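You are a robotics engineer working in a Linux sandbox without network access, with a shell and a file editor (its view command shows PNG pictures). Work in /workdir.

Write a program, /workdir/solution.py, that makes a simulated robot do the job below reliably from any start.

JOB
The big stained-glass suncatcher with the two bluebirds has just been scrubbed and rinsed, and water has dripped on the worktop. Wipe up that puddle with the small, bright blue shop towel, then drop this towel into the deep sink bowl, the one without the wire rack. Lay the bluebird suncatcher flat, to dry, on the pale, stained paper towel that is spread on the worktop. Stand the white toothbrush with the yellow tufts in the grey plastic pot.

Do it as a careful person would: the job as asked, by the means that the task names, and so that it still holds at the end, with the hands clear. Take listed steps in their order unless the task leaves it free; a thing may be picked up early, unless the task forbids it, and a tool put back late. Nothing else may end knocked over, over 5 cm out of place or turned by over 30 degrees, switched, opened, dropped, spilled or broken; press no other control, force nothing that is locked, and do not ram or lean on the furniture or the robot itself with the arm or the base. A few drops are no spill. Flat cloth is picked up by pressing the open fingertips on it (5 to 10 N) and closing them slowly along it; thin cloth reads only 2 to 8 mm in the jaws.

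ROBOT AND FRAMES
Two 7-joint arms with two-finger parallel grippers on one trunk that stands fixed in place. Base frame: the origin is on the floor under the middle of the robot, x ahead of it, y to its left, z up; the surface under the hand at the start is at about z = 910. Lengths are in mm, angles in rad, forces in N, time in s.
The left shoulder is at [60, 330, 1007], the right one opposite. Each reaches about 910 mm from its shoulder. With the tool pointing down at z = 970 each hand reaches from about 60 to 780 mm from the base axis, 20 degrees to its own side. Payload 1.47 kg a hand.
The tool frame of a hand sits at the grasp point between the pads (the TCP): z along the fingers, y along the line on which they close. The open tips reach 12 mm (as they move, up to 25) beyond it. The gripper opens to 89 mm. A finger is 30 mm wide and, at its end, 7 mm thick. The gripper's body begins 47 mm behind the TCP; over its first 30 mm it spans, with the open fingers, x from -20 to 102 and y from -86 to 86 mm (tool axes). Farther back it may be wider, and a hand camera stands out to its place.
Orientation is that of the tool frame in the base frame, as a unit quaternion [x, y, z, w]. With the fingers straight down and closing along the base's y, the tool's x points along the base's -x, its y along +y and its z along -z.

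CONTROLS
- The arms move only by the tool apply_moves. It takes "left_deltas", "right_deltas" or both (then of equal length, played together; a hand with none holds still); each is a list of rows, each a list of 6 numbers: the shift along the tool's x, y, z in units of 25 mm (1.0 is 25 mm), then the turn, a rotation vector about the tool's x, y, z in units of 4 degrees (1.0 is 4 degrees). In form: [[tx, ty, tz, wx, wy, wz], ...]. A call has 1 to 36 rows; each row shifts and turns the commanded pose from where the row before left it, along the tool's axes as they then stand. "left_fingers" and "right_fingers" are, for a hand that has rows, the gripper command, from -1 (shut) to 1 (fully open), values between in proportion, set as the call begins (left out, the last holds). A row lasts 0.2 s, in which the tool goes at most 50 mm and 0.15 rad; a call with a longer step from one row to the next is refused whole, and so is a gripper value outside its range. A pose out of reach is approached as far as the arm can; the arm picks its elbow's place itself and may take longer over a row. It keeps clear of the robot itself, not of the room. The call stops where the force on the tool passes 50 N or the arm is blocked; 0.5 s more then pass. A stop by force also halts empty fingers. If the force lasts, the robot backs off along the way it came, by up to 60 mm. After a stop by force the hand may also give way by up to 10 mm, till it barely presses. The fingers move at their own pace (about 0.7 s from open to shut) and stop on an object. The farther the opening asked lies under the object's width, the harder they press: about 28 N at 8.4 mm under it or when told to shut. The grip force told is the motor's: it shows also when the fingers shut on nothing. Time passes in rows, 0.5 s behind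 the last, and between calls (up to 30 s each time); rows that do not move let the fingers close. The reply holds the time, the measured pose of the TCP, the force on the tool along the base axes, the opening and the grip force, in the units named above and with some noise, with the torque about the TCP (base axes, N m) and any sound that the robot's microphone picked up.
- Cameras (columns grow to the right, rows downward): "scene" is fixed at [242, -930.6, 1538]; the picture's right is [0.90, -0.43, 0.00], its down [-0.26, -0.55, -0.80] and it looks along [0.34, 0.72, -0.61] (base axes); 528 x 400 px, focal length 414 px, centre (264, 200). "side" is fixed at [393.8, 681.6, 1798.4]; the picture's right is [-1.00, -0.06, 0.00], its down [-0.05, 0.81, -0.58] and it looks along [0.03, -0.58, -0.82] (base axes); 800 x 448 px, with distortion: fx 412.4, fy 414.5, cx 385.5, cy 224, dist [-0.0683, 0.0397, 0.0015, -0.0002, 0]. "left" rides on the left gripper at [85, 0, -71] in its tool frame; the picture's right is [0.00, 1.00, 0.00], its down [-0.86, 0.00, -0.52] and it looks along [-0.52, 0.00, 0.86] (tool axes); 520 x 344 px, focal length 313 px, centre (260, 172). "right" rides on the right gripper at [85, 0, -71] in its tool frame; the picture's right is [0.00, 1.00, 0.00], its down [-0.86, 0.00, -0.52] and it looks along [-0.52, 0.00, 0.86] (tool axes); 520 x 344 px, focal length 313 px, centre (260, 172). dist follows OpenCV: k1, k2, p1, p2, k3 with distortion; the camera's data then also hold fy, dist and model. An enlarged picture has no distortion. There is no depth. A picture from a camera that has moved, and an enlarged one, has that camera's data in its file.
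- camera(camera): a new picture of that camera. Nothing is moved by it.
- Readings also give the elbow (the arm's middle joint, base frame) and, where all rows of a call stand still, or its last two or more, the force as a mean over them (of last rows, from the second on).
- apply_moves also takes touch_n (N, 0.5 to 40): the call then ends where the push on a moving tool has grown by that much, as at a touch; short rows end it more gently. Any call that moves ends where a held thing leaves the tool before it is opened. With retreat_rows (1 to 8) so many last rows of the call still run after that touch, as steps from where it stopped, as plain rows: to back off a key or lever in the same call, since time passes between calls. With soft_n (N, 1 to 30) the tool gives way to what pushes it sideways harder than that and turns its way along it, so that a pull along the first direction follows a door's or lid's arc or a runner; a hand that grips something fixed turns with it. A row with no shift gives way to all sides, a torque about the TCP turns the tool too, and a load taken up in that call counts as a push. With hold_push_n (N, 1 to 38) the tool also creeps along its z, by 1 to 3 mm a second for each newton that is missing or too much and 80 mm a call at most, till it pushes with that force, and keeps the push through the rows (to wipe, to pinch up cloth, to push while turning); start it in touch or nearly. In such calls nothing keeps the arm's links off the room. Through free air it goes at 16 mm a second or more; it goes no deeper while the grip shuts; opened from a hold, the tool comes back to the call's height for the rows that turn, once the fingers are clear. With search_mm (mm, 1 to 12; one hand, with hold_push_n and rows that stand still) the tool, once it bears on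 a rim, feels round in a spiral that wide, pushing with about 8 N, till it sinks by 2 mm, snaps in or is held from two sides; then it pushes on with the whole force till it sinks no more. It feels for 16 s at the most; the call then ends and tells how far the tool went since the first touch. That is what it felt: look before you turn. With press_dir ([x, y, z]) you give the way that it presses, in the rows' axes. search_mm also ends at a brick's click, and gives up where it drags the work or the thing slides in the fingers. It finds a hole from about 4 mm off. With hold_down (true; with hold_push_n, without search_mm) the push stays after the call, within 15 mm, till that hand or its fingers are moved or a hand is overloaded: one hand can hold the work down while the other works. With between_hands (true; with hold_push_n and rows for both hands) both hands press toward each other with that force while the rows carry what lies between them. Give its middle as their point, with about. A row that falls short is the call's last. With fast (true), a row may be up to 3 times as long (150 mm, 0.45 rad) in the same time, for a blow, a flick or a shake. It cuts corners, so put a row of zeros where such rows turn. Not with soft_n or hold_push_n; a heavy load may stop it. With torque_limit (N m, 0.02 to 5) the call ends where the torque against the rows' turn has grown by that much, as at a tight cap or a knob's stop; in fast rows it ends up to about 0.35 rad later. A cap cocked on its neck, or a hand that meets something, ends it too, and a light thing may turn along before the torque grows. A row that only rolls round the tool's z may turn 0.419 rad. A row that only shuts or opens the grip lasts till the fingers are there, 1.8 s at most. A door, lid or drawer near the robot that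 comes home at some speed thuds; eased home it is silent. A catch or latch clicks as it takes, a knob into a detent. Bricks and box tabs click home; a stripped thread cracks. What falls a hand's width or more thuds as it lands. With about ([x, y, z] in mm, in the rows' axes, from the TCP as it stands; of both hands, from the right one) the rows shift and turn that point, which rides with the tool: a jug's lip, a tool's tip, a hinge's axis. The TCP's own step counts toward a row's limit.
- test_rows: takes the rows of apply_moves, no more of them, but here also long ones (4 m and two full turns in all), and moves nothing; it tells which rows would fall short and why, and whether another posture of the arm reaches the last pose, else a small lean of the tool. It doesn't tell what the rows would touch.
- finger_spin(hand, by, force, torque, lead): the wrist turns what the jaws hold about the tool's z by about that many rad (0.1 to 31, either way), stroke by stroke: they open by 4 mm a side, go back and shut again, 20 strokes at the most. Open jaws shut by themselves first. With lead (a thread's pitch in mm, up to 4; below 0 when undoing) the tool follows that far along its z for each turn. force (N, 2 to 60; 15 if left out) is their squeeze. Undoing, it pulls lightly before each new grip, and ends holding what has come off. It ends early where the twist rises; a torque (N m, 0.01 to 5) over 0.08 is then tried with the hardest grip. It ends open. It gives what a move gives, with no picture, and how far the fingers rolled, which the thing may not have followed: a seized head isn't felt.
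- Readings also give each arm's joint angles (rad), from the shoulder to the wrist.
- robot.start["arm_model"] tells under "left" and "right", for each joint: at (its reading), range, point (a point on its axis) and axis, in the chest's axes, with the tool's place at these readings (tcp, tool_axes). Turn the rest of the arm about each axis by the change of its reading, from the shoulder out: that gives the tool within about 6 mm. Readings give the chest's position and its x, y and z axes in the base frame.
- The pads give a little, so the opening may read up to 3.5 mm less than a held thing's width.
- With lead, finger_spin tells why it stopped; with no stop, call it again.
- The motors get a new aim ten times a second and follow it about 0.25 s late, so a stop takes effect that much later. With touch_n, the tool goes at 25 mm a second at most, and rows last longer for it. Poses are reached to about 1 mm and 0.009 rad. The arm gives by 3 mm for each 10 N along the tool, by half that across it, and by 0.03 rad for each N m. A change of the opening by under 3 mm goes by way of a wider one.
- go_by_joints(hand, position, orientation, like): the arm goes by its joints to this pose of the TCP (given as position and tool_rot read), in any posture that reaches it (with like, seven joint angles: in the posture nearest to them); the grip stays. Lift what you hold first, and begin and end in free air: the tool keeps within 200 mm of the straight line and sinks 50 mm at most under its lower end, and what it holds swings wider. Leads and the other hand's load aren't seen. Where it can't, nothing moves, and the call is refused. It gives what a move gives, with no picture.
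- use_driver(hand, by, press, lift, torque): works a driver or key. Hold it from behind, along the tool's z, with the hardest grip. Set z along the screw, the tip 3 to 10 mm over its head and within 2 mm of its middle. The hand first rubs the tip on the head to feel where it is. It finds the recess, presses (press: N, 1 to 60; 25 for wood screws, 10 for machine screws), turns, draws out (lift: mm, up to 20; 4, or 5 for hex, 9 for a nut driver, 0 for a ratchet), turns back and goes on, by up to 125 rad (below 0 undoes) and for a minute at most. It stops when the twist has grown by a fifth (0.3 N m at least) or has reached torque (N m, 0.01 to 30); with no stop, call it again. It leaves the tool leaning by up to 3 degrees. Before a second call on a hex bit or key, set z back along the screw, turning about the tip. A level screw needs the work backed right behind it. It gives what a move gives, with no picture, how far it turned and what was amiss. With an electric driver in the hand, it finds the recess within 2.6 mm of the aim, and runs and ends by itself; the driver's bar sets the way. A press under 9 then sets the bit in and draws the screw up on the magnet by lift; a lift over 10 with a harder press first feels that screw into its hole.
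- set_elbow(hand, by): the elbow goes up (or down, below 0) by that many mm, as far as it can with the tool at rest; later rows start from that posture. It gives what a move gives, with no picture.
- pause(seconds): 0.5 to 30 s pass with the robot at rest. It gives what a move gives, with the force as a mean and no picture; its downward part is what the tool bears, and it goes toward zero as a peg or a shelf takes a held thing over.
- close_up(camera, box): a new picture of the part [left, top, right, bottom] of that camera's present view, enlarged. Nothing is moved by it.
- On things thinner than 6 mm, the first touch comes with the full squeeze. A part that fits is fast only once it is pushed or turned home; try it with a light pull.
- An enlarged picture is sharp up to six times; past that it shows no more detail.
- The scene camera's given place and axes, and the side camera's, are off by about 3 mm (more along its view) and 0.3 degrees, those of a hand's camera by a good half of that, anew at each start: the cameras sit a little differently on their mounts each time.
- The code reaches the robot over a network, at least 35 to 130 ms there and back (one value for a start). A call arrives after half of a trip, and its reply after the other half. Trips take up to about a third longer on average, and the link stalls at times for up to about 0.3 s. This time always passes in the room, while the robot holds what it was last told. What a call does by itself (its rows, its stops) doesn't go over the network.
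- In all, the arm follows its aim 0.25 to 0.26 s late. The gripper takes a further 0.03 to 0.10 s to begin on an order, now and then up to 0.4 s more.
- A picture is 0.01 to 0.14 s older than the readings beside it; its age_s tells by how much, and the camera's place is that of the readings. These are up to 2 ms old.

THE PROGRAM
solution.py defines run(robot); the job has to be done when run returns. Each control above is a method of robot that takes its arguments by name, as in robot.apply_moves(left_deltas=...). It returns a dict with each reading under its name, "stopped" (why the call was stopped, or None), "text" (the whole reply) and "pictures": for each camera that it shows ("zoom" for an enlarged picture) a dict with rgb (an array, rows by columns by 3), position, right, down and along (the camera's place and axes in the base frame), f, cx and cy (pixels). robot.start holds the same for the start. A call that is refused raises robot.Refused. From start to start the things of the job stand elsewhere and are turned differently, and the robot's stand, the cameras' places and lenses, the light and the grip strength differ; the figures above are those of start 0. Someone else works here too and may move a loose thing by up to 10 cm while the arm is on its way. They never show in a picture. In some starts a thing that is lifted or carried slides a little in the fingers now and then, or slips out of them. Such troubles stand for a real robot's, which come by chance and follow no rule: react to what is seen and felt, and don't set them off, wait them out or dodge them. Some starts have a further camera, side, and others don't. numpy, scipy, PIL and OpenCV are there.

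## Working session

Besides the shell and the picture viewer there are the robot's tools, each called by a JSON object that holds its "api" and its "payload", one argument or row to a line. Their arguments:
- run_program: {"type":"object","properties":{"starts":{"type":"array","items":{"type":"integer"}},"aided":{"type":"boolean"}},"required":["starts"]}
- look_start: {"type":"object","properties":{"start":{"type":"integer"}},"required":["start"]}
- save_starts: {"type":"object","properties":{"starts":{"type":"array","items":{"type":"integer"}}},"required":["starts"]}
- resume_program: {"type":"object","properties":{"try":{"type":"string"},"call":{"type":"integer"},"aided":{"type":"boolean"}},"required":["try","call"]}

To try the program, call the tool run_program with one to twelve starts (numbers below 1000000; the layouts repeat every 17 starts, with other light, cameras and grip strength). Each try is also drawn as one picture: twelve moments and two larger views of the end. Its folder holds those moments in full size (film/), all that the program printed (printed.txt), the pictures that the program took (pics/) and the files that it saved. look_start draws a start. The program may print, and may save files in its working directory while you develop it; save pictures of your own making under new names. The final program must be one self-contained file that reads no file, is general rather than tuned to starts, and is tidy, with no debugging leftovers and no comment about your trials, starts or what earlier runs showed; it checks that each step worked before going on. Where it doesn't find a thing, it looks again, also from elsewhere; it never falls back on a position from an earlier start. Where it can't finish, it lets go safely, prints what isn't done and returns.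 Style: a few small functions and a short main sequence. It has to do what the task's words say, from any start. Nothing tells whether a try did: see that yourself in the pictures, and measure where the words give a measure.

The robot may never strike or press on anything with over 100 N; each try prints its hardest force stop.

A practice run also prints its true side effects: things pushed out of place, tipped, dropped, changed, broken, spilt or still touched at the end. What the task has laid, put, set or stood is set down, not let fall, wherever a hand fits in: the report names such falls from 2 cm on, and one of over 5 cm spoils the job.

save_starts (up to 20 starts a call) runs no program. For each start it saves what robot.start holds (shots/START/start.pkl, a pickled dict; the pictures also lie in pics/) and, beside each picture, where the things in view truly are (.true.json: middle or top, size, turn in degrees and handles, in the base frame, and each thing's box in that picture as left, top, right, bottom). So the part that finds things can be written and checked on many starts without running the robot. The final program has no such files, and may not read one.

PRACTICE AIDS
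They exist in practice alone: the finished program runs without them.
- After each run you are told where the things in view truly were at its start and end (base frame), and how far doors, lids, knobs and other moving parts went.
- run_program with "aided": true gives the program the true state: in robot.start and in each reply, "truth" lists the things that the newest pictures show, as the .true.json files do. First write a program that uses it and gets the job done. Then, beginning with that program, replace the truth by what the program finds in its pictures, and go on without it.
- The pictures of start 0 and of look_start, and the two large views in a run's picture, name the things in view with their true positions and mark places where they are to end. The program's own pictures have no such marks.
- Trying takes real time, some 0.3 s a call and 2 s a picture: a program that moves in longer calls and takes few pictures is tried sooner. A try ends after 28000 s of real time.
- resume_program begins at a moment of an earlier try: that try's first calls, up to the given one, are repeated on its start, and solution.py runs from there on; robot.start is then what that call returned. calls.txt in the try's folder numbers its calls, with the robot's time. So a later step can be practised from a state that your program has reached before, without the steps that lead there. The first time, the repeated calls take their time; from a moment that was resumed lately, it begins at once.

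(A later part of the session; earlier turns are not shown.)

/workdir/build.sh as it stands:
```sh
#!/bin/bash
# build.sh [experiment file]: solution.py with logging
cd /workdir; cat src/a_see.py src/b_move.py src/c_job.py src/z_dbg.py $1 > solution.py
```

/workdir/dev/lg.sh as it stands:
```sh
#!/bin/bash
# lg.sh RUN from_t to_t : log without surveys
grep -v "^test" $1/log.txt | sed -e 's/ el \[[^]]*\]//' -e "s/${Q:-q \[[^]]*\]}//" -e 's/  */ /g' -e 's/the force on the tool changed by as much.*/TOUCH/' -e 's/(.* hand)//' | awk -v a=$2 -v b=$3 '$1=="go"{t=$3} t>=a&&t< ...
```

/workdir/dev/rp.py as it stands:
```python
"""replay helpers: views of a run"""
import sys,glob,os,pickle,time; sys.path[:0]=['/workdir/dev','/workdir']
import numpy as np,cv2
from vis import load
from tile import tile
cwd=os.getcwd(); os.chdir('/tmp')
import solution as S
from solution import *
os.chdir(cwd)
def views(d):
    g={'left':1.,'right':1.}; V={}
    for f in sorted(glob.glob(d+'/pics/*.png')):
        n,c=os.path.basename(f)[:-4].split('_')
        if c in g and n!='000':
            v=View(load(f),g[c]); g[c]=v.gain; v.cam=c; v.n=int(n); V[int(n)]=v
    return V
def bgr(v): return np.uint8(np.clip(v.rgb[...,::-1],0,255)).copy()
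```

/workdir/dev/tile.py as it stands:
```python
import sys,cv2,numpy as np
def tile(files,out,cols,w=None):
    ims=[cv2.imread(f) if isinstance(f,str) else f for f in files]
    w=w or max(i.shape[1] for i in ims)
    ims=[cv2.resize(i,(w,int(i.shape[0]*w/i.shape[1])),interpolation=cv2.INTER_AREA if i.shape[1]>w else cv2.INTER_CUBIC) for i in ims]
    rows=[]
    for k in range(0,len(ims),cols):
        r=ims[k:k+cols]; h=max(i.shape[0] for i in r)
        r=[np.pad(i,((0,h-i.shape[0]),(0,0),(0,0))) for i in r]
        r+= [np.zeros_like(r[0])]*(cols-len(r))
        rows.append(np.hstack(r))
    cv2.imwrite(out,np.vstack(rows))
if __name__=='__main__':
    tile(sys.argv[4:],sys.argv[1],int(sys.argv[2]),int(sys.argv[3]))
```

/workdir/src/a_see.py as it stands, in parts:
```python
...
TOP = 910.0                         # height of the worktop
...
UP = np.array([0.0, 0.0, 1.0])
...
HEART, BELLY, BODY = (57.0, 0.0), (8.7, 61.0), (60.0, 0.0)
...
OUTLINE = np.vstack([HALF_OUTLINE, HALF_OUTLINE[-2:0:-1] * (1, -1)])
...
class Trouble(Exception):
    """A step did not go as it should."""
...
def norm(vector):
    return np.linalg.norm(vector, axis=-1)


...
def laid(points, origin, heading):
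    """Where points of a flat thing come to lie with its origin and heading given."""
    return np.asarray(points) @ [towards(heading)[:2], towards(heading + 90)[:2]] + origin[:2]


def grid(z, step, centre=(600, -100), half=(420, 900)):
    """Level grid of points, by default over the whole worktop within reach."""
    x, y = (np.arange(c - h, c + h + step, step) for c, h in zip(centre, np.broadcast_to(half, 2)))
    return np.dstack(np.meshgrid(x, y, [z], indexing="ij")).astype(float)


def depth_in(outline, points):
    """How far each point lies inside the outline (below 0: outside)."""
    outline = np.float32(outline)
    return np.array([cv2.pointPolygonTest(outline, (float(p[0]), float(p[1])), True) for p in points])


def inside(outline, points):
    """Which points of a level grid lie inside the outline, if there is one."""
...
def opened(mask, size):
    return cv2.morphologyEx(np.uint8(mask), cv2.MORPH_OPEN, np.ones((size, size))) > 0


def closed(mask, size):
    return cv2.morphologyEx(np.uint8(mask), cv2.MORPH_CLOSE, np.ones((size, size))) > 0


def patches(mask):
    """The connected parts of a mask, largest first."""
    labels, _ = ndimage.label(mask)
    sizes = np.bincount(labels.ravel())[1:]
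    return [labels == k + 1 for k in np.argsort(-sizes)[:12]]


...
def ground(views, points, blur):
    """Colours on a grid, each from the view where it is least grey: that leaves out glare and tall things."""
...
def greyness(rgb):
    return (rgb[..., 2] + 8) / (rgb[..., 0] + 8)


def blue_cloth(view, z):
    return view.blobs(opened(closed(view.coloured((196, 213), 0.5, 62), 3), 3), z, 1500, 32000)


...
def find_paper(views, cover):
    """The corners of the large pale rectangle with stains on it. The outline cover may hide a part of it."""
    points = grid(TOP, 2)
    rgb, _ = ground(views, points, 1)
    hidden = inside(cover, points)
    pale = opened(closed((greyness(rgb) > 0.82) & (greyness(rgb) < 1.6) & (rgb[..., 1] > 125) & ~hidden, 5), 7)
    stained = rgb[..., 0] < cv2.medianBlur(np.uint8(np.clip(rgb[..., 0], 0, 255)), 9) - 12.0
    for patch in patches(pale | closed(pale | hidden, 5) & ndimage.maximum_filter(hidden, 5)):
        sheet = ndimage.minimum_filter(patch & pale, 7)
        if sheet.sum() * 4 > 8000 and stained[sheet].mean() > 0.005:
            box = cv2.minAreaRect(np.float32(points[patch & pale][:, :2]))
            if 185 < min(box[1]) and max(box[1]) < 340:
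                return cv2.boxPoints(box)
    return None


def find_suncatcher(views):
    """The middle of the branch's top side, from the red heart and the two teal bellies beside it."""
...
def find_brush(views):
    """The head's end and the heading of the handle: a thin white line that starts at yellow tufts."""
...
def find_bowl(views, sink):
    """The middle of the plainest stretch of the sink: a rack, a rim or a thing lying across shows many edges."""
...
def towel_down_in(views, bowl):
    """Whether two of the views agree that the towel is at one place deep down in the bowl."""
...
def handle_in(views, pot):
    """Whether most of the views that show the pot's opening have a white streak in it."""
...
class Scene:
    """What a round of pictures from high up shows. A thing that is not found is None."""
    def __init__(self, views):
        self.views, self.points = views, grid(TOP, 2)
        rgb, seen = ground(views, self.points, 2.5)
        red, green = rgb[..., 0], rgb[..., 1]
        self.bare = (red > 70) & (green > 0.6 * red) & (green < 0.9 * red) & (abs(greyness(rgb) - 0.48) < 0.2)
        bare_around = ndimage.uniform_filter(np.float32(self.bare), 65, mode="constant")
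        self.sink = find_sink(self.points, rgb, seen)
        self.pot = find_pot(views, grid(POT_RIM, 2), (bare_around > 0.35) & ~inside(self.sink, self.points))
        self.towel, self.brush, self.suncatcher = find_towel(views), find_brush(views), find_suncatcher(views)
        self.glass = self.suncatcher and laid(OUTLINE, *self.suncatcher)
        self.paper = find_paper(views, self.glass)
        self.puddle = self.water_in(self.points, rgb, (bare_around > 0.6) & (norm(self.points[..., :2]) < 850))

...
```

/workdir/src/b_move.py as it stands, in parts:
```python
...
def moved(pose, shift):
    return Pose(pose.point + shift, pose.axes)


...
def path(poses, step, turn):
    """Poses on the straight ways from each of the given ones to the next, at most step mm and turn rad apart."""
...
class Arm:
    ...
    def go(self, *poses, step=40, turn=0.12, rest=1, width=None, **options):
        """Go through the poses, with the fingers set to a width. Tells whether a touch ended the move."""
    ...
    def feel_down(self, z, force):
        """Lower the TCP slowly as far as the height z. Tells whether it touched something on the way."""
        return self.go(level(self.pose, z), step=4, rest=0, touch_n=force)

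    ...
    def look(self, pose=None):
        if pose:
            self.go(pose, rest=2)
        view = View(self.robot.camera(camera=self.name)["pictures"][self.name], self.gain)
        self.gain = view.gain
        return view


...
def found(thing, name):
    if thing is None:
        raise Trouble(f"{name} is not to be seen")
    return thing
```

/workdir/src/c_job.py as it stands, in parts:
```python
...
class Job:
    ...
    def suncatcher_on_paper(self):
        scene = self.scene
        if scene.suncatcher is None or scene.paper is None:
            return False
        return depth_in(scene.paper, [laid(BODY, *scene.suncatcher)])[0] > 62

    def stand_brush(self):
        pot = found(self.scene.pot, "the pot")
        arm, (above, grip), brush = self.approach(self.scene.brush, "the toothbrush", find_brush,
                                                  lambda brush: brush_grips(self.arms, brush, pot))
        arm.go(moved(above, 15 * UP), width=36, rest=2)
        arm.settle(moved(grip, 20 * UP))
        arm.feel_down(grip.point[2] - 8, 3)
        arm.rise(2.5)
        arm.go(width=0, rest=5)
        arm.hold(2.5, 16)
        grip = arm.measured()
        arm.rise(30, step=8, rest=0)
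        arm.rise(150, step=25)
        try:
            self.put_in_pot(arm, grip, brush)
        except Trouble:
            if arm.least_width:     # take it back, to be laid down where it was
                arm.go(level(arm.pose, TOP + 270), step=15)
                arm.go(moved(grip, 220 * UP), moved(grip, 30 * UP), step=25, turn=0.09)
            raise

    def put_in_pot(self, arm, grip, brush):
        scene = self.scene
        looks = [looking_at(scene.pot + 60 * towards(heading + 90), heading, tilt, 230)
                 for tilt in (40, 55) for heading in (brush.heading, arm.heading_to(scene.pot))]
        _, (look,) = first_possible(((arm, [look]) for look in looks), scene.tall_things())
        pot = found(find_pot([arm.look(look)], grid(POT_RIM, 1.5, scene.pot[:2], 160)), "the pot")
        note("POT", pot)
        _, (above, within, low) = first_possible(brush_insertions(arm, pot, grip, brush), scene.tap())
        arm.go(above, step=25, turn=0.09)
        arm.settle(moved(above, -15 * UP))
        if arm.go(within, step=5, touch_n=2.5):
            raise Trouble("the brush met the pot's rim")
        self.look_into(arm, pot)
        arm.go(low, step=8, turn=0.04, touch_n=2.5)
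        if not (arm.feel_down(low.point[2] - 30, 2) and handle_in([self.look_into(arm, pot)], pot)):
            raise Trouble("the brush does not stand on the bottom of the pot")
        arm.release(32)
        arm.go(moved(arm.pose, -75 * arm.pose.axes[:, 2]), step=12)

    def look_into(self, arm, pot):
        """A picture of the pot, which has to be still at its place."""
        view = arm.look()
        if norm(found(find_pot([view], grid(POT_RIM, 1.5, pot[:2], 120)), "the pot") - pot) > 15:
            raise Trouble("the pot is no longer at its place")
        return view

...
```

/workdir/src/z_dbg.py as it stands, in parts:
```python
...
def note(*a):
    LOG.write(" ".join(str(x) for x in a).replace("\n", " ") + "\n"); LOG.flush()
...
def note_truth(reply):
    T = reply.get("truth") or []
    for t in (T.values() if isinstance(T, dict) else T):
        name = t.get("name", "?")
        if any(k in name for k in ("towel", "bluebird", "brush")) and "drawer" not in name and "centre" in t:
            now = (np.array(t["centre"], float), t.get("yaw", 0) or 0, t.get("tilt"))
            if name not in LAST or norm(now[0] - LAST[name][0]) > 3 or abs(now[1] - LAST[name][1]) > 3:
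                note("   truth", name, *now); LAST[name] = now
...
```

View /workdir/dev/o1.png

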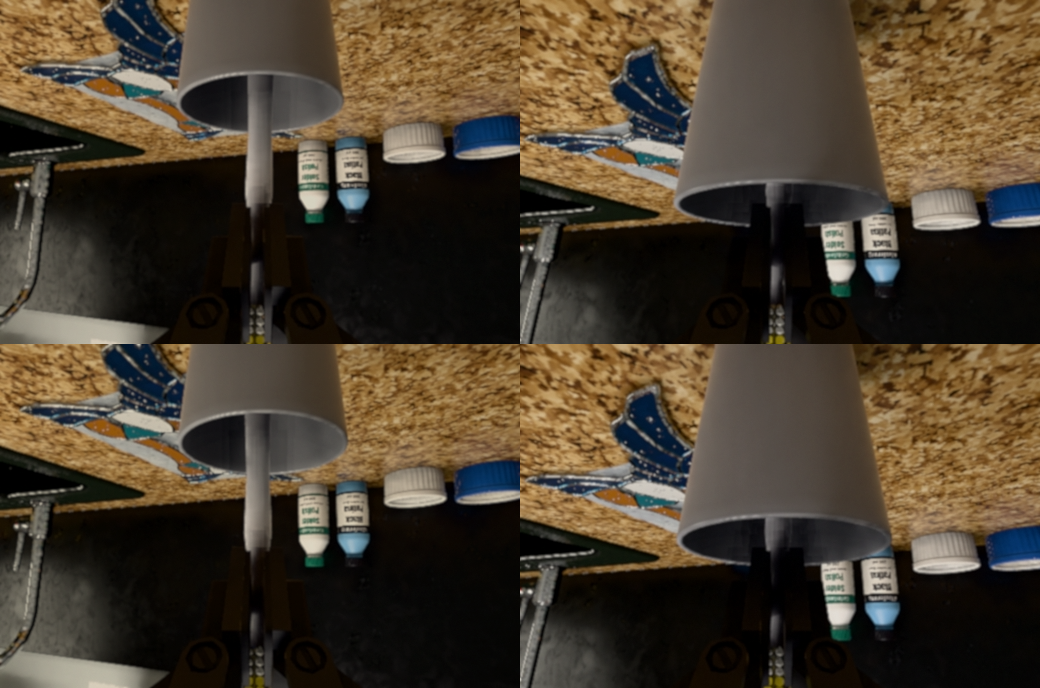

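View /workdir/dev/o2.png

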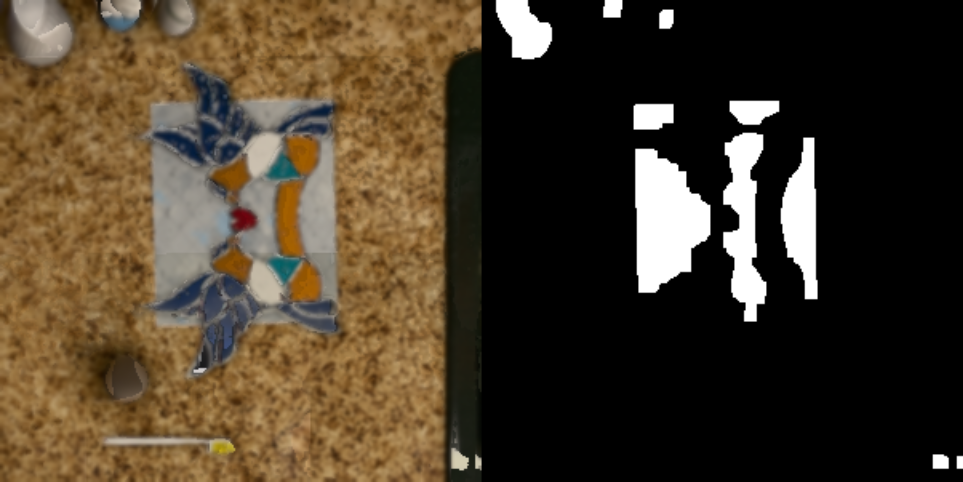

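```bash
cd /workdir && cat > dev/t22.py <<'E'
import sys; sys.path.insert(0,'/workdir/dev')
from rp import *
import itertools
def surveys(d):
    V=views(d); ns=sorted(V); out=[]
    for i in range(len(ns)-11):
        g=[V[n] for n in ns[i:i+12]]
        if [v.cam for v in g]==['right']*6+['left']*6 and all(v.eye[2]>1380 for v in g): out.append(g)
    return out
if __name__=='__main__':
  for d in sys.argv[1:]:
    for g in surveys(d):
        sun=find_suncatcher(g); cover=sun and laid(OUTLINE,*sun)
        points = grid(TOP, 2)
        rgb, _ = ground(g, points, 1)
        hidden = inside(cover, points)
        pale = opened(closed((greyness(rgb) > 0.82) & (greyness(rgb) < 1.6) & (rgb[..., 1] > 125) & ~hidden, 5), 7)
        stained = rgb[..., 0] < cv2.medianBlur(np.uint8(np.clip(rgb[..., 0], 0, 255)), 9) - 12.0
        s=''
        for patch in patches(pale | closed(pale | hidden, 5) & ndimage.maximum_filter(hidden, 5))[:5]:
            sheet = ndimage.minimum_filter(patch & pale, 7)
            if sheet.sum()*4>2500:
                box = cv2.minAreaRect(np.float32(points[patch & pale][:, :2]))
                s+=f' | {sheet.sum()*4} st {stained[sheet].mean():.4f} {np.round(box[0])} {np.round(box[1])}'
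        near=(norm(points[...,:2]-laid(BODY,*sun))<90)&~hidden
        print(d[-8:],g[0].n,f'{pale[near].mean():.2f}',s)
E
python3 dev/t22.py runs/013_start104 runs/012_start1*
```

```text
start104 8 0.00  | 55684 st 0.0093 [636.  46.] [276. 225.] | 4196 st 0.0296 [565. 588.] [ 72. 114.] | 3900 st 0.0000 [657. 790.] [ 20. 262.] | 3516 st 0.0125 [909. 418.] [64. 90.]
start104 126 0.00  | 55684 st 0.0118 [635.  45.] [276. 225.] | 4256 st 0.0179 [565. 587.] [ 74. 114.] | 3892 st 0.0000 [657. 790.] [ 20. 262.] | 3260 st 0.0699 [962. 687.] [131.  59.]
start104 176 0.88  | 11812 st 0.0037 [654.  46.] [240. 225.] | 4264 st 0.0206 [565. 586.] [ 72. 114.] | 4028 st 0.0000 [657. 789.] [ 22. 262.] | 3536 st 0.0000 [908. 418.] [64. 92.] | 2884 st 0.0583 [961. 688.] [131.  57.]
start104 208 0.86  | 11620 st 0.0059 [653.  46.] [242. 225.] | 4076 st 0.0265 [565. 588.] [ 72. 114.] | 3884 st 0.0000 [658. 789.] [ 22. 260.] | 3268 st 0.0098 [910. 416.] [64. 92.] | 2528 st 0.0032 [881. 301.] [114.  58.]
start104 253 0.90  | 12172 st 0.0066 [654.  47.] [240. 226.] | 4288 st 0.0243 [566. 587.] [89. 95.] | 3896 st 0.0000 [657. 790.] [ 20. 262.] | 3508 st 0.0000 [908. 419.] [62. 92.] | 2896 st 0.0649 [965. 690.] [123.  56.]
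start104 324 0.90  | 12100 st 0.0066 [656.  46.] [236. 225.] | 4120 st 0.0204 [565. 587.] [ 70. 114.] | 3880 st 0.0000 [658. 789.] [ 22. 260.] | 2700 st 0.0104 [882. 302.] [116.  59.] | 2912 st 0.0000 [910. 417.] [62. 92.]
start104 393 0.89  | 11704 st 0.0031 [651.  46.] [246. 225.] | 5460 st 0.0454 [968. 686.] [125.  71.] | 4160 st 0.0115 [566. 588.] [ 72. 116.] | 3632 st 0.0000 [910. 420.] [68. 92.] | 3644 st 0.0044 [654. 790.] [ 20. 268.]
start103 8 0.00  | 54080 st 0.0137 [686.  -4.] [273. 220.] | 14468 st 0.0000 [711. 767.] [ 66. 258.] | 3848 st 0.0385 [618. 539.] [ 70. 108.] | 3696 st 0.0996 [ 219. -471.] [90. 78.]
start103 173 0.00  | 54216 st 0.0135 [686.  -5.] [273. 221.] | 14468 st 0.0000 [711. 767.] [ 66. 258.] | 3888 st 0.0391 [618. 539.] [ 70. 108.]
start103 222 0.84  | 15916 st 0.0113 [687.  -4.] [273. 223.] | 14556 st 0.0000 [712. 767.] [ 66. 260.] | 3900 st 0.0308 [618. 538.] [ 72. 108.]
start103 283 0.84  | 15788 st 0.0132 [686.  -4.] [272. 221.] | 14564 st 0.0000 [712. 767.] [ 66. 260.] | 3972 st 0.0403 [618. 538.] [ 72. 108.] | 3720 st 0.0710 [ 219. -475.] [86. 78.]
start104 8 0.00  | 55788 st 0.0095 [636.  45.] [276. 225.] | 4300 st 0.0242 [565. 587.] [ 74. 118.] | 3892 st 0.0000 [657. 790.] [ 20. 262.] | 3500 st 0.0103 [908. 418.] [64. 92.]
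start104 147 0.00  | 55748 st 0.0224 [635.  45.] [277. 225.] | 4300 st 0.0223 [566. 587.] [ 74. 116.] | 3904 st 0.0000 [657. 790.] [ 20. 262.] | 3156 st 0.0773 [962. 687.] [131.  57.]
start104 195 0.00  | 55768 st 0.0085 [636.  45.] [276. 225.] | 4896 st 0.0507 [968. 687.] [126.  69.] | 4216 st 0.0152 [566. 588.] [ 72. 116.] | 3640 st 0.0099 [910. 419.] [66. 92.]
start104 257 0.00  | 53564 st 0.0167 [636.  46.] [277. 225.] | 4344 st 0.0534 [961. 685.] [134.  66.] | 4300 st 0.0195 [565. 586.] [ 72. 118.] | 3884 st 0.0000 [655. 790.] [ 20. 262.]
start104 324 0.00  | 52168 st 0.0147 [636.  45.] [276. 225.] | 3844 st 0.0114 [564. 588.] [ 68. 112.] | 4064 st 0.0000 [658. 789.] [ 22. 260.] | 3464 st 0.0000 [912. 416.] [64. 92.]
start104 355 0.00  | 53264 st 0.0196 [635.  45.] [277. 225.] | 5628 st 0.0498 [968. 685.] [126.  72.] | 4220 st 0.0265 [565. 586.] [ 72. 114.] | 4268 st 0.0037 [654. 789.] [ 22. 268.]
start104 391 0.00  | 50384 st 0.0175 [636.  45.] [276. 224.] | 5128 st 0.0499 [962. 684.] [136.  71.] | 4304 st 0.0251 [565. 587.] [89. 96.] | 4188 st 0.0000 [654. 789.] [260.  22.]
start104 440 0.90  | 12436 st 0.0129 [635.  46.] [272. 223.] | 4296 st 0.0233 [566. 587.] [ 74. 116.] | 4124 st 0.0000 [657. 789.] [262.  22.] | 3700 st 0.0000 [907. 417.] [66. 94.] | 3072 st 0.0547 [964. 689.] [126.  57.]
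start104 481 0.90  | 12192 st 0.0656 [635.  46.] [275. 224.] | 4320 st 0.0185 [566. 586.] [ 72. 116.] | 4400 st 0.0000 [657. 789.] [ 22. 262.] | 3808 st 0.0116 [908. 415.] [66. 92.] | 3228 st 0.0942 [962. 686.] [131.  58.]
start104 522 0.93  | 14480 st 0.0445 [635.  46.] [271. 224.] | 5608 st 0.0492 [969. 686.] [124.  73.] | 4284 st 0.0131 [566. 588.] [ 72. 116.] | 3868 st 0.0021 [910. 419.] [70. 92.] | 3836 st 0.0042 [655. 790.] [ 20. 270.]
start104 564 0.92  | 14728 st 0.0081 [636.  46.] [273. 225.] | 4408 st 0.0363 [963. 685.] [133.  66.] | 4312 st 0.0204 [565. 587.] [ 74. 114.] | 3928 st 0.0000 [655. 789.] [ 22. 262.] | 3464 st 0.0000 [906. 417.] [66. 92.]
start104 605 0.92  | 13652 st 0.0164 [636.  46.] [273. 225.] | 4100 st 0.0234 [565. 587.] [ 70. 114.] | 4180 st 0.0000 [659. 788.] [ 24. 258.] | 3220 st 0.0075 [910. 406.] [84. 92.] | 2728 st 0.0044 [883. 299.] [116.  64.]
start104 646 0.91  | 13680 st 0.0237 [636.  47.] [275. 223.] | 5488 st 0.0481 [969. 686.] [124.  72.] | 4296 st 0.0168 [566. 587.] [115.  74.] | 3884 st 0.0010 [911. 420.] [68. 94.] | 3712 st 0.0032 [654. 790.] [ 20. 268.]
start104 687 0.92  | 14116 st 0.0227 [636.  45.] [226. 272.] | 4616 st 0.0407 [962. 685.] [132.  65.] | 4256 st 0.0160 [565. 586.] [ 72. 118.] | 4020 st 0.0000 [655. 790.] [ 20. 262.] | 3412 st 0.0891 [904. 418.] [64. 92.]
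start109 8 0.00  | 54436 st 0.0142 [635.  97.] [272. 224.] | 7292 st 0.0521 [971. 728.] [118. 105.] | 4260 st 0.0338 [567. 638.] [ 72. 114.] | 3700 st 0.0054 [910. 472.] [68. 92.]
start109 146 0.00  | 54656 st 0.0191 [636.  97.] [272. 224.] | 7344 st 0.0556 [967. 729.] [114. 106.] | 4308 st 0.0325 [568. 638.] [ 72. 116.] | 3648 st 0.0252 [910. 471.] [70. 92.]
start109 197 0.85  | 10728 st 0.0056 [635.  97.] [269. 224.] | 7284 st 0.0500 [971. 728.] [119. 104.] | 4332 st 0.0332 [568. 638.] [ 72. 116.] | 3660 st 0.0033 [909. 471.] [70. 90.]
start109 258 0.87  | 10952 st 0.0066 [636.  97.] [271. 224.] | 7344 st 0.0517 [967. 730.] [116. 106.] | 4316 st 0.0361 [568. 638.] [ 72. 116.] | 3780 st 0.0000 [910. 471.] [70. 92.] | 2516 st 0.0064 [884. 358.] [118.  55.]
start109 300 0.87  | 10628 st 0.0064 [636.  97.] [267. 224.] | 7312 st 0.0509 [975. 735.] [127. 100.] | 4488 st 0.0107 [888. 356.] [126.  65.] | 4196 st 0.0305 [569. 639.] [ 70. 114.] | 3756 st 0.0053 [912. 473.] [70. 92.]
start109 342 0.87  | 10944 st 0.0069 [636.  97.] [271. 225.] | 7460 st 0.0429 [969. 728.] [123. 107.] | 4276 st 0.0355 [568. 638.] [ 72. 116.] | 3700 st 0.0541 [885. 357.] [118.  63.] | 3600 st 0.0267 [906. 472.] [68. 92.]
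start109 384 0.88  | 10832 st 0.0041 [636.  97.] [271. 224.] | 4256 st 0.0273 [566. 638.] [ 72. 116.] | 4168 st 0.0720 [967. 738.] [128.  64.] | 3592 st 0.0022 [911. 468.] [68. 90.]
start109 426 0.88  | 10968 st 0.0102 [636.  97.] [271. 224.] | 7292 st 0.0505 [975. 735.] [125. 102.] | 4704 st 0.0272 [888. 356.] [126.  67.] | 4236 st 0.0264 [568. 640.] [116.  72.] | 3820 st 0.0063 [912. 473.] [70. 92.]
start109 467 0.87  | 10928 st 0.0070 [636.  97.] [271. 225.] | 7524 st 0.0468 [969. 728.] [123. 107.] | 4264 st 0.0263 [568. 638.] [ 72. 116.] | 3588 st 0.0635 [884. 357.] [119.  62.] | 3476 st 0.0460 [906. 472.] [68. 92.]
start113 8 0.00  | 55300 st 0.0141 [685.  44.] [274. 225.] | 4872 st 0.0000 [707. 788.] [258.  24.] | 4276 st 0.0196 [614. 584.] [ 72. 116.] | 3444 st 0.0000 [960. 415.] [66. 92.]
start113 145 0.00  | 55304 st 0.0320 [684.  44.] [275. 224.] | 4952 st 0.0000 [708. 788.] [ 24. 260.] | 4196 st 0.0133 [614. 584.] [88. 96.] | 3680 st 0.0000 [962. 415.] [66. 92.]
start113 191 0.00  | 51956 st 0.0188 [685.  44.] [275. 224.] | 4972 st 0.0000 [708. 788.] [ 24. 260.] | 4204 st 0.0257 [613. 585.] [ 74. 114.] | 3384 st 0.0000 [961. 414.] [64. 90.] | 2580 st 0.0109 [932. 298.] [120.  56.]
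start113 240 0.85  | 13808 st 0.0061 [685.  43.] [275. 224.] | 4632 st 0.0000 [704. 789.] [ 22. 268.] | 4216 st 0.0180 [615. 585.] [89. 96.] | 3472 st 0.0000 [962. 416.] [68. 92.] | 2840 st 0.0085 [933. 303.] [122.  62.]
start113 300 0.85  | 14180 st 0.0214 [685.  43.] [274. 224.] | 4992 st 0.0000 [707. 788.] [ 24. 262.] | 4252 st 0.0179 [614. 584.] [88. 96.] | 3404 st 0.0000 [960. 415.] [66. 92.] | 2652 st 0.0090 [932. 301.] [121.  60.]
start113 331 0.82  | 13760 st 0.0052 [685.  43.] [274. 224.] | 4632 st 0.0000 [704. 789.] [ 22. 268.] | 4212 st 0.0171 [614. 585.] [89. 95.] | 3476 st 0.0322 [962. 416.] [68. 92.] | 2536 st 0.0237 [933. 302.] [122.  54.]
start113 363 0.88  | 14580 st 0.0088 [685.  43.] [274. 225.] | 4892 st 0.0000 [706. 788.] [ 24. 260.] | 4276 st 0.0253 [614. 584.] [ 72. 116.] | 3732 st 0.0000 [958. 415.] [66. 92.] | 2644 st 0.0106 [931. 299.] [115.  62.]
start113 394 0.85  | 14468 st 0.0091 [685.  43.] [274. 225.] | 4524 st 0.0000 [705. 787.] [ 26. 266.] | 4292 st 0.0261 [613. 585.] [ 74. 114.] | 2644 st 0.0000 [959. 413.] [62. 86.]
start113 425 0.80  | 13472 st 0.0080 [685.  43.] [275. 225.] | 4632 st 0.0000 [704. 789.] [ 22. 268.] | 4232 st 0.0180 [614. 585.] [ 74. 116.] | 3472 st 0.0000 [962. 416.] [68. 92.] | 2616 st 0.0107 [931. 304.] [121.  53.]
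start113 456 0.87  | 14444 st 0.0086 [685.  43.] [274. 225.] | 4888 st 0.0000 [706. 788.] [ 24. 260.] | 4260 st 0.0263 [614. 584.] [ 72. 116.] | 3752 st 0.0000 [957. 415.] [66. 90.] | 2528 st 0.0142 [931. 300.] [117.  57.]
start116 8 0.00  | 54364 st 0.0138 [690. 196.] [276. 221.] | 5008 st 0.0040 [941. 458.] [133.  68.] | 4400 st 0.0545 [ 222. -517.] [ 84. 122.] | 4552 st 0.0316 [ 228. -754.] [100.  96.]
start116 146 0.00  | 54416 st 0.0129 [690. 196.] [277. 220.] | 4892 st 0.0016 [942. 458.] [133.  67.] | 3404 st 0.0059 [961. 573.] [115.  80.] | 3536 st 0.0249 [622. 737.] [ 74. 108.]
start116 196 0.84  | 13008 st 0.0148 [690. 195.] [274. 221.] | 4880 st 0.0025 [942. 458.] [133.  67.] | 3048 st 0.0249 [618. 737.] [89. 92.] | 3128 st 0.0000 [968. 574.] [76. 92.] | 2620 st 0.0595 [ 222. -764.] [72. 72.]
start116 256 0.83  | 12784 st 0.0163 [690. 195.] [272. 220.] | 5436 st 0.0522 [ 223. -523.] [138.  86.] | 4952 st 0.0081 [942. 458.] [133.  68.] | 4496 st 0.0249 [ 227. -755.] [98. 94.] | 3892 st 0.0021 [961. 572.] [112.  80.]
start118 8 0.00  | 55516 st 0.0185 [ 685. -204.] [277. 223.] | 39000 st 0.0000 [710. 618.] [168. 264.] | 4036 st 0.0218 [615. 339.] [86. 93.] | 3340 st 0.1102 [ 223. -507.] [98. 86.]
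start118 173 0.00  | 55552 st 0.0235 [ 695. -201.] [277. 224.] | 39276 st 0.0000 [709. 618.] [168. 266.] | 4056 st 0.0227 [616. 338.] [ 72. 112.] | 2836 st 0.0437 [ 225. -792.] [56. 90.]
start118 222 0.87  | 14024 st 0.0103 [ 695. -200.] [277. 224.] | 39036 st 0.0001 [709. 613.] [178. 262.] | 4088 st 0.0235 [615. 338.] [ 72. 114.] | 2936 st 0.0218 [ 226. -791.] [58. 92.]
start118 283 0.86  | 13700 st 0.0117 [ 695. -200.] [276. 224.] | 39100 st 0.0000 [710. 618.] [168. 264.] | 4048 st 0.0247 [615. 338.] [88. 92.] | 2828 st 0.0622 [ 225. -793.] [58. 90.]
```

```bash
cd /workdir && python3 - <<'E'
import re
def sub(f,a,b):
    s=open(f).read(); assert s.count(a)==1,(f,a,s.count(a)); open(f,'w').write(s.replace(a,b))
A,C='src/a_see.py','src/c_job.py'
sub(A,'''def blue_cloth(view, z):''','''def is_pale(rgb):
    return (greyness(rgb) > 0.82) & (greyness(rgb) < 1.6) & (rgb[..., 1] > 125)


def blue_cloth(view, z):''')
sub(A,'''opened(closed((greyness(rgb) > 0.82) & (greyness(rgb) < 1.6) & (rgb[..., 1] > 125) & ~hidden, 5), 7)''','''opened(closed(is_pale(rgb) & ~hidden, 5), 7)''')
sub(A,'''stained[sheet].mean() > 0.005''','''stained[sheet].mean() > 0.0015''')
sub(A,'''        bare_around =''','''        self.pale = is_pale(rgb)
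        bare_around =''')
sub(C,'''        scene = self.scene
        if scene.suncatcher is None or scene.paper is None:
            return False
        return depth_in(scene.paper, [laid(BODY, *scene.suncatcher)])[0] > 62
''','''        """Whether paper shows all round the middle of the suncatcher."""
        scene = self.scene
        near = norm(scene.points[..., :2] - laid(BODY, *found(scene.suncatcher, "the suncatcher"))) < 100
        note("PALE", scene.pale[near & ~inside(scene.glass, scene.points)].mean())
        return scene.pale[near & ~inside(scene.glass, scene.points)].mean() > 0.7
''')
sub(C,"> 1000:","> 35:")
sub(C,'''        if arm.go(within, step=5, touch_n=2.5):
            raise Trouble("the brush met the pot's rim")
        self.look_into(arm, pot)
        arm.go(low, step=8, turn=0.04, touch_n=2.5)
        if not (arm.feel_down(low.point[2] - 30, 2) and handle_in([self.look_into(arm, pot)], pot)):
            raise Trouble("the brush does not stand on the bottom of the pot")
''','''        if arm.go(within, step=5, touch_n=2.5) or not handle_in([self.look_into(arm, pot)], pot):
            raise Trouble("the brush has missed the pot's opening")
        arm.go(low, step=8, turn=0.04, touch_n=2.5)
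        if not arm.feel_down(low.point[2] - 30, 2):
            raise Trouble("the bottom of the pot is not felt")
        self.look_into(arm, pot)
''')
E
./build.sh; cat > dev/t23.py <<'E'
import sys; sys.path.insert(0,'/workdir/dev')
from rp import *
from t22 import surveys
for d in sys.argv[1:]:
    o=[]
    for g in surveys(d):
        s=Scene(g); near=(norm(s.points[...,:2]-laid(BODY,*s.suncatcher))<100)&~inside(s.glass,s.points)
        bowl=find_bowl(g,s.sink)
        o.append(f"{s.pale[near].mean():.2f}{'' if s.paper is not None else '!'} {'T' if towel_down_in(g,bowl) else '-'}{'B' if handle_in(g,s.pot) else '-'}")
    print(d[-8:],' | '.join(o))
E
time python3 dev/t23.py runs/013_start104 runs/012_start1* runs/011*
```

```text
start104 0.00 -- | 0.00 T- | 0.87 T- | 0.86 T- | 0.88 T- | 0.88 T- | 0.88 TB
start103 0.00 -- | 0.00 T- | 0.80 T- | 0.79 TB
start104 0.00 -- | 0.00 -- | 0.00 -- | 0.00 -- | 0.00 -- | 0.00 -- | 0.00 -- | 0.87 -- | 0.86 -- | 0.88 -- | 0.90 -- | 0.88 -- | 0.88 -- | 0.91 --
start109 0.00 -- | 0.00 T- | 0.85 T- | 0.85 TB | 0.85 TB | 0.85 TB | 0.86 TB | 0.86 TB | 0.85 TB
start113 0.00 -- | 0.00 T- | 0.00 T- | 0.83 T- | 0.83 TB | 0.82 TB | 0.86 TB | 0.84 TB | 0.81 TB | 0.85 TB
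start116 0.00 -- | 0.00 T- | 0.83 T- | 0.81 TB
start118 0.00 -- | 0.00 T- | 0.85 T- | 0.84 TB
1_start0 0.00 -- | 0.00 T- | 0.00 T- | 0.00 T- | 0.00 T- | 0.00 T- | 0.90 T- | 0.90 TB
real	3m54.394s
user	3m40.397s
sys	0m9.617s
```

```bash
cd /workdir && cat > dev/sub.py <<'E'
A,B,C='/workdir/src/a_see.py','/workdir/src/b_move.py','/workdir/src/c_job.py'
def sub(f,a,b):
    s=open(f).read(); assert s.count(a)==1,(f,a,s.count(a)); open(f,'w').write(s.replace(a,b))
E
python3 - <<'E'
import sys; sys.path.insert(0,'/workdir/dev')
from sub import *
sub(C,'"the suncatcher"))) < 100','"the suncatcher"))) < 90')
sub(C,'.mean() > 0.7\n','.mean() > 0.68\n')
sub(C,'''        arm.go(moved(above, 15 * UP), width=36, rest=2)
''','''        arm.go(moved(above, 20 * UP), rest=2)
        note("HOVER", find_brush([arm.look()]))
        arm.go(width=36, rest=2)
''')
E
sed -i 's/if any(k in name for k in ("towel", "bluebird", "brush")) and "drawer" not in name/if any(k in name for k in ("towel", "bluebird", "brush")) and "drawer" not in name and "fresh" not in name/' src/z_dbg.py
./build.sh
```

```text
(no output)
```

{"api": "run_program", "payload": {
  "starts": [109],
  "aided": true
}}

```text
start 109: the program ran to its end; ended at 633 s after 417 calls; force stops 0; side effects: none; picture: runs/014_start109/film.png
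truly, at the start (base frame, mm): shop towel middle [861.0, -14.0, 919.0], its own corners [[791.0, 64.0, 916.0], [796.0, -98.0, 922.0], [934.0, -77.0, 937.0], [931.0, 60.0, 925.0]], 82% lying open; deep sink bowl top [525.0, -360.0, 692.0], turned -90.0 degrees; bluebird suncatcher middle [663.0, -232.0, 923.0], turned -88.0 degrees; stained paper towel middle [635.0, 95.0, 911.0], its own corners [[493.0, 205.0, 910.0], [499.0, -22.0, 911.0], [777.0, -15.0, 912.0], [771.0, 212.0, 911.0]], 100% lying open; yellow tufted toothbrush middle [346.0, 190.0, 916.0], turned -91.0 degrees; brush pot top [253.0, 407.0, 914.0], turned -87.0 degrees; brush pot middle [253.0, 407.0, 960.0], turned -87.0 degrees; towel unit drawer middle [464.0, 80.0, 788.0], slid to 0.0 (shut 0.0, open 475.0)
truly, at the end (base frame, mm): shop towel middle [413.0, -312.0, 705.0], its own corners [[435.0, -244.0, 701.0], [387.0, -299.0, 742.0], [403.0, -372.0, 693.0], [426.0, -313.0, 693.0]], 23% lying open; deep sink bowl top [525.0, -360.0, 692.0], turned -90.0 degrees; bluebird suncatcher middle [638.0, 107.0, 913.0], turned 1.0 degrees; stained paper towel middle [636.0, 95.0, 910.0], its own corners [[492.0, 203.0, 910.0], [501.0, -24.0, 910.0], [779.0, -14.0, 910.0], [771.0, 213.0, 910.0]], 100% lying open; yellow tufted toothbrush middle [265.0, 404.0, 986.0], turned -87.0 degrees; brush pot top [253.0, 407.0, 914.0], turned -87.0 degrees; brush pot middle [253.0, 407.0, 960.0], turned -87.0 degrees; mixer tap spout middle [702.0, -425.0, 1188.0], turned to 0.0 degrees (shut 0.0, open 60.0); heart suncatcher middle [543.0, 520.0, 912.0], turned -82.0 degrees; leaf suncatcher middle [569.0, 634.0, 912.0], turned -96.0 degrees
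truly, parts that move: towel unit drawer slides from 0 (shut) to 475 (open) mm: 0 at the start, 0 to 0 on the way, 0 at the end; mixer tap spout turns from 0 (shut) to 60 (open) degrees: 0 at the start, 0 to 0 on the way, 0 at the end; tap lever turns from 0 (shut) to 40 (open) degrees: 0 at the start, 0 to 0 on the way, 0 at the end; supply unit drawer slides from 0 (shut) to 475 (open) mm: 0 at the start, 0 to 0 on the way, 0 at the end; left sink unit door turns from 0 (shut) to 108 (open) degrees: 0 at the start, 0 to 0 on the way, 0 at the end
stand_brush: the thing slipped out of the fingers
stand_brush: the brush has missed the pot's opening
stand_brush: the brush has missed the pot's opening
Done: wipe up the puddle
Done: drop the towel into the sink
Done: lay the suncatcher on the paper towel
Done: stand the toothbrush in the pot
```

```bash
cd /workdir; R=$(ls -d runs/014*); W=220 dev/lg.sh $R 0 900 | grep -E "^(SCENE|TROUBLE|HOVER|CLOSE|HANG|POT|WATER|PALE)|truth (yellow|blueb|stained|brush)|left the" 
```

```text
 truth bluebird suncatcher [ 663. -232. 923.] -88.0 0
 truth stained paper towel [635. 95. 911.] 0 None
 truth yellow tufted toothbrush [346. 190. 916.] -91.0 89
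 truth brush pot [253. 407. 960.] -87.0 0
SCENE pot [ 254. 408. 1010.] brush (array([351.39, 110.11, 910. ]), np.float64(90.0)) sun (array([ 594.22, -234.01, 920.14]), np.float64(1.8)) paper [634.82 97.06] towel (array([864.34, -16.05]), 21264) puddle (array([35
WATER (array([325.12, 13.35]), array([395.12, 83.35]), 3996) Lying(point=array([351.9 , 108.34, 910. ]), heading=np.float64(90.0))
CLOSE the towel (array([864.02, -13.52]), 21589.591118970915, np.True_)
 truth yellow tufted toothbrush [357. 189. 916.] -80.0 89
WATER None Lying(point=array([372.85, 110.21, 910. ]), heading=np.float64(101.0))
 truth brush cup [ 655. -684. 795.] -93.0 0
SCENE pot [ 254. 408. 1010.] brush (array([377.19, 110.72, 910. ]), np.float64(101.0)) sun (array([ 594.76, -234.32, 919.76]), np.float64(1.9)) paper [635.64 96.78] towel (array([ 385.91, -350.97]), 2028) puddle False
CLOSE the suncatcher Lying(point=array([ 596.09, -233.2 , 921.05]), heading=np.float64(2.193533784375248))
 truth bluebird suncatcher [ 665. -233. 947.] -88.0 0
HANG [ -8.71 -11.49] [0.04, 0.21, 0.01]
 truth bluebird suncatcher [637. 107. 947.] 1.0 0
 truth bluebird suncatcher [637. 107. 919.] 1.0 0
 truth bluebird suncatcher [638. 107. 913.] 1.0 0
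SCENE pot [ 254. 408. 1010.] brush (array([377.11, 110.6 , 910. ]), np.float64(101.0)) sun (array([637.68, 39.36, 917.46]), np.float64(90.9)) paper [635.65 97.09] towel (array([ 385.58, -351.02]), 2013) puddle False
PALE 0.8297764227642277
CLOSE the toothbrush Lying(point=array([373.49, 110.28, 910. ]), heading=np.float64(100.0))
HOVER Lying(point=array([374.13, 108.9 , 910. ]), heading=np.float64(100.0))
 truth yellow tufted toothbrush [356. 188. 916.] -85.0 89
 truth yellow tufted toothbrush [356. 189. 945.] -82.0 89
go left 323.9 [ 366.1 154. 1120.7] [-0.2 -0.2 -6. ] [-0.11 0.63 -0.77] F [-0.1, 0.2, 0.5] w 0.0 stopped in row 7 : the held thing left the tool; the commanded pose is now the measured one
 truth yellow tufted toothbrush [327. 162. 919.] -170.0 91
TROUBLE the thing slipped out of the fingers
SCENE pot [ 254. 408. 1010.] brush (array([338.17, 87.72, 910. ]), np.float64(100.0)) sun (array([637.65, 38.65, 918.07]), np.float64(90.9)) paper [634.46 97.09] towel (array([ 386.11, -262.55]), 1994) puddle False
CLOSE the toothbrush Lying(point=array([338.96, 81.98, 910. ]), heading=np.float64(99.0))
HOVER Lying(point=array([339.62, 79.83, 910. ]), heading=np.float64(99.0))
 truth yellow tufted toothbrush [327. 162. 949.] -171.0 91
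 truth yellow tufted toothbrush [ 327. 162. 1098.] -171.0 87
 truth yellow tufted toothbrush [ 197. 379. 1105.] -171.0 85
POT [ 253. 408.5 1010. ]
 truth yellow tufted toothbrush [ 253. 408. 1138.] -94.0 5
 truth yellow tufted toothbrush [ 252. 407. 1123.] -94.0 5
 truth yellow tufted toothbrush [ 253. 408. 1044.] -94.0 5
 truth yellow tufted toothbrush [ 252. 407. 1145.] -94.0 5
 truth yellow tufted toothbrush [325. 162. 944.] -169.0 79
TROUBLE the brush has missed the pot's opening
 truth yellow tufted toothbrush [325. 162. 919.] -171.0 92
SCENE pot [ 254. 408. 1010.] brush (array([340.36, 83.91, 910. ]), np.float64(100.0)) sun (array([637.29, 38.73, 917.6 ]), np.float64(90.7)) paper [634.29 97.1 ] towel (array([ 380.4 , -341.51]), 2002) puddle False
CLOSE the toothbrush Lying(point=array([337.47, 81.52, 910. ]), heading=np.float64(99.0))
HOVER Lying(point=array([337.77, 79.29, 910. ]), heading=np.float64(99.0))
 truth yellow tufted toothbrush [324. 162. 949.] -171.0 92
 truth yellow tufted toothbrush [ 324. 162. 1098.] -171.0 91
 truth yellow tufted toothbrush [ 198. 380. 1107.] -171.0 88
POT [ 253. 408.5 1010. ]
 truth yellow tufted toothbrush [ 254. 407. 1138.] -93.0 8
 truth yellow tufted toothbrush [ 254. 407. 1122.] -93.0 8
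 truth yellow tufted toothbrush [ 254. 407. 1043.] -93.0 8
 truth yellow tufted toothbrush [ 254. 406. 1143.] -93.0 8
 truth yellow tufted toothbrush [324. 160. 944.] -170.0 80
TROUBLE the brush has missed the pot's opening
 truth yellow tufted toothbrush [324. 160. 919.] -171.0 92
SCENE pot [ 254. 408. 1010.] brush (array([332.84, 84.68, 910. ]), np.float64(99.0)) sun (array([638.05, 39.52, 917.02]), np.float64(90.8)) paper [634.07 96.61] towel (array([ 380.71, -272.53]), 1985) puddle (array([260.
CLOSE the toothbrush Lying(point=array([334.33, 79.02, 910. ]), heading=np.float64(98.0))
HOVER Lying(point=array([335.64, 77.16, 910. ]), heading=np.float64(99.0))
 truth yellow tufted toothbrush [322. 159. 949.] -172.0 92
 truth yellow tufted toothbrush [ 322. 159. 1100.] -172.0 92
 truth yellow tufted toothbrush [ 196. 381. 1109.] -172.0 92
POT [ 253. 408.5 1010. ]
 truth yellow tufted toothbrush [ 249. 408. 1138.] -95.0 2
 truth yellow tufted toothbrush [ 249. 408. 1123.] -95.0 2
 truth yellow tufted toothbrush [ 248. 408. 1043.] -95.0 2
 truth yellow tufted toothbrush [ 268. 405. 1010.] -95.0 12
 truth yellow tufted toothbrush [268. 405. 993.] -95.0 12
 truth yellow tufted toothbrush [265. 404. 986.] -87.0 30
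SCENE pot [ 254. 408. 1010.] brush None sun (array([638.35, 38.76, 915.41]), np.float64(90.5)) paper [635.82 97.05] towel (array([ 397.24, -351.43]), 1985) puddle (array([314.89, -22.89]), 252)
```

```bash
cd /workdir && grep -n -A32 "def stand_brush" src_v1/c_job.py; for r in runs/012_start109 runs/012_start116; do echo $r; W=170 dev/lg.sh $r 0 900 | grep -A9 -m1 -E "CLOSE.*(brush)" ; done; W=170 dev/lg.sh runs/014_start109 310 326
```

```text
257:    def stand_brush(self):
258-        scene = self.scene
259-        found(scene.pot, "the pot")
260-        arm, (above, grip), brush = self.approach(scene.brush, "the toothbrush", find_brush,
261-                                                  lambda brush: brush_grips(self.arms, brush, scene.pot))
262-        arm.go(moved(above, 15 * UP), width=36, rest=2)
263-        arm.settle(moved(grip, 20 * UP))
264-        arm.feel_down(grip.point[2] - 8, 3)
265-        arm.rise(2.5)
266-        arm.go(width=0, rest=5)
267-        arm.hold(2.5, 16)
268-        grip = arm.measured()
269-        arm.rise(30, step=8, rest=0)
270-        arm.rise(150, step=25)
271-        self.put_in_pot(arm, grip, brush)
272-
273-    def put_in_pot(self, arm, grip, brush):
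274-        scene = self.scene
275-        looks = [looking_at(scene.pot + 60 * towards(heading + 90), heading, tilt, 230)
276-                 for tilt in (40, 55) for heading in (brush.heading, arm.heading_to(scene.pot))]
277-        _, (look,) = first_possible(((arm, [look]) for look in looks), scene.tall_things())
278-        scene.pot = found(find_pot([arm.look(look)], grid(POT_RIM, 1.5, scene.pot[:2], 160)), "the pot")
279-        note("POT", scene.pot)
280-        _, (above, within, low) = first_possible(brush_insertions(arm, scene.pot, grip, brush), scene.tall_things(False))
281-        arm.go(moved(above, 20 * UP), step=25, turn=0.09)
282-        arm.settle(above)
283-        if arm.go(within, step=5, touch_n=2.5):
284-            raise Trouble("the brush met the pot's rim")
285-        arm.look()
286-        arm.go(low, step=8, turn=0.04, touch_n=2.5)
287-        arm.look()
288-        arm.feel_down(low.point[2] - 24, 2)
289-        arm.release(32)
runs/012_start109
CLOSE the toothbrush Lying(point=array([349.74, 110.06, 910. ]), heading=np.float64(90.0))
go left 290.1 [349.74 154.13 983.03] [-0.54 -0.13 0.57] [-0.01 0.64 -0.77] F [-0.5, 0.2, 0.3] w 35.5 
go left 291.7 [349.74 154.13 958.03] [ 0.06 -0.73 0.37] [-0. 0.64 -0.77] F [0.6, -0.1, 0.6] w 35.5 
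go left 293.7 [349.74 154.13 930.03] [-0.14 -0.33 8.47] [-0.01 0.64 -0.77] F [-0.2, -0.2, 1.1] w 35.5 stopped in row 7 : TOUCH
go left 294.7 [349.6 153.8 941. ] [ 0. 0.1 -0.5] [-0.01 0.64 -0.77] F [0.9, -1.0, 0.5] w 35.5 
go left 296.5 [349.6 153.8 941. ] [ 0. 0.1 -0.5] [-0.01 0.64 -0.77] F [0.2, -0.1, 0.0] w 10.0 
go left 297.9 [349.6 153.8 971. ] [ 0.2 -0.2 -0.4] [-0.01 0.64 -0.77] F [-0.2, 0.5, -0.6] w 10.0 
go left 299.9 [ 349.6 153.8 1121. ] [ 0.2 0.4 -0.3] [-0.01 0.64 -0.77] F [0.4, 0.4, 0.1] w 9.6 
go left 302.7 [ 194. 352.1 1130.97] [ 0.4 -0.4 0.33] [-0.01 0.64 -0.77] F [0.2, 0.5, -0.3] w 9.6 
POT [ 253. 408.5 1010. ]
runs/012_start116
CLOSE the toothbrush Lying(point=array([462.6 , 227.81, 910. ]), heading=np.float64(115.0))
go left 292.0 [443.98 267.74 983.03] [ 2.42 0.56 -1.53] [-0.27 0.58 -0.77] F [-0.3, 0.3, 0.6] w 36.3 
go left 293.6 [443.98 267.74 958.03] [0.42 0.56 0.27] [-0.27 0.58 -0.77] F [-0.7, 0.2, 0.2] w 36.3 
go left 295.5 [443.98 267.74 930.03] [0.32 0.86 8.27] [-0.27 0.58 -0.77] F [1.0, 0.6, 0.8] w 36.3 stopped in row 7 : TOUCH
go left 296.4 [444.3 268.6 940.8] [ 0. -1. 0.9] [-0.27 0.58 -0.77] F [-0.5, 0.1, 0.0] w 36.3 
go left 298.4 [444.3 268.6 940.8] [ 0. -1. 0.9] [-0.27 0.58 -0.77] F [0.7, 0.5, 0.8] w 5.9 
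go left 299.7 [444.3 268.6 970.8] [-1.4 -1.4 0. ] [-0.27 0.58 -0.77] F [0.2, 0.0, -0.5] w 5.9 
go left 301.7 [ 444.3 268.6 1120.8] [ 0.5 -1.8 0.6] [-0.27 0.58 -0.77] F [-0.5, -0.1, 0.9] w 5.9 
go left 303.1 [ 467.25 339.98 1130.97] [-1.35 -0.48 0.13] [-0.27 0.58 -0.77] F [0.3, -0.3, -0.3] w 5.9 
POT [ 495.5 419.5 1010. ]
go left 310.6 [ 375.11 120.92 1040.97] [-0.01 -0.42 0.23] [-0.12 0.63 -0.77] F [-0.6, 0.4, 0.0] w 88.8 
CLOSE the toothbrush Lying(point=array([373.49, 110.28, 910. ]), heading=np.float64(100.0))
go left 312.3 [365.83 153.68 988.03] [-0.13 0.82 1.07] [-0.11 0.63 -0.77] F [0.4, 0.1, 0.4] w 88.8 
HOVER Lying(point=array([374.13, 108.9 , 910. ]), heading=np.float64(100.0))
go left 313.9 [365.83 153.68 988.03] [-0.13 0.62 1.17] [-0.11 0.63 -0.77] F [-0.2, 0.3, 0.0] w 36.0 
go left 315.5 [365.83 153.68 958.03] [-0.63 -0.68 0.47] [-0.11 0.63 -0.77] F [0.1, 0.0, -0.2] w 36.0 
go left 317.4 [365.83 153.68 930.03] [0.27 0.32 8.17] [-0.11 0.63 -0.77] F [-0.3, 0.8, 0.6] w 36.0 stopped in row 7 : TOUCH
go left 318.4 [366.1 154. 940.7] [ 0.1 -0.3 0.1] [-0.11 0.63 -0.77] F [0.0, 0.3, -0.1] w 36.0 
go left 320.4 [366.1 154. 940.7] [ 0.1 -0.2 0. ] [-0.11 0.63 -0.77] F [0.3, -0.3, -0.4] w 5.9 
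 truth yellow tufted toothbrush [356. 188. 916.] -85.0 89
go left 321.8 [366.1 154. 970.7] [ 0.1 -0.1 0. ] [-0.11 0.63 -0.77] F [-0.2, -1.2, -0.2] w 5.9 
 truth yellow tufted toothbrush [356. 189. 945.] -82.0 89
go left 323.9 [ 366.1 154. 1120.7] [-0.2 -0.2 -6. ] [-0.11 0.63 -0.77] F [-0.1, 0.2, 0.5] w 0.0 stopped in row 7 : the held thing left the tool; the commanded pose is now
 truth yellow tufted toothbrush [327. 162. 919.] -170.0 91
TROUBLE the thing slipped out of the fingers
go right 324.7 [ 360. -450. 1250.] [-1.2 -0.2 0.4] [ 0.51 -0. -0.86] F [-0.5, 0.9, 0.1] w 88.8 
```

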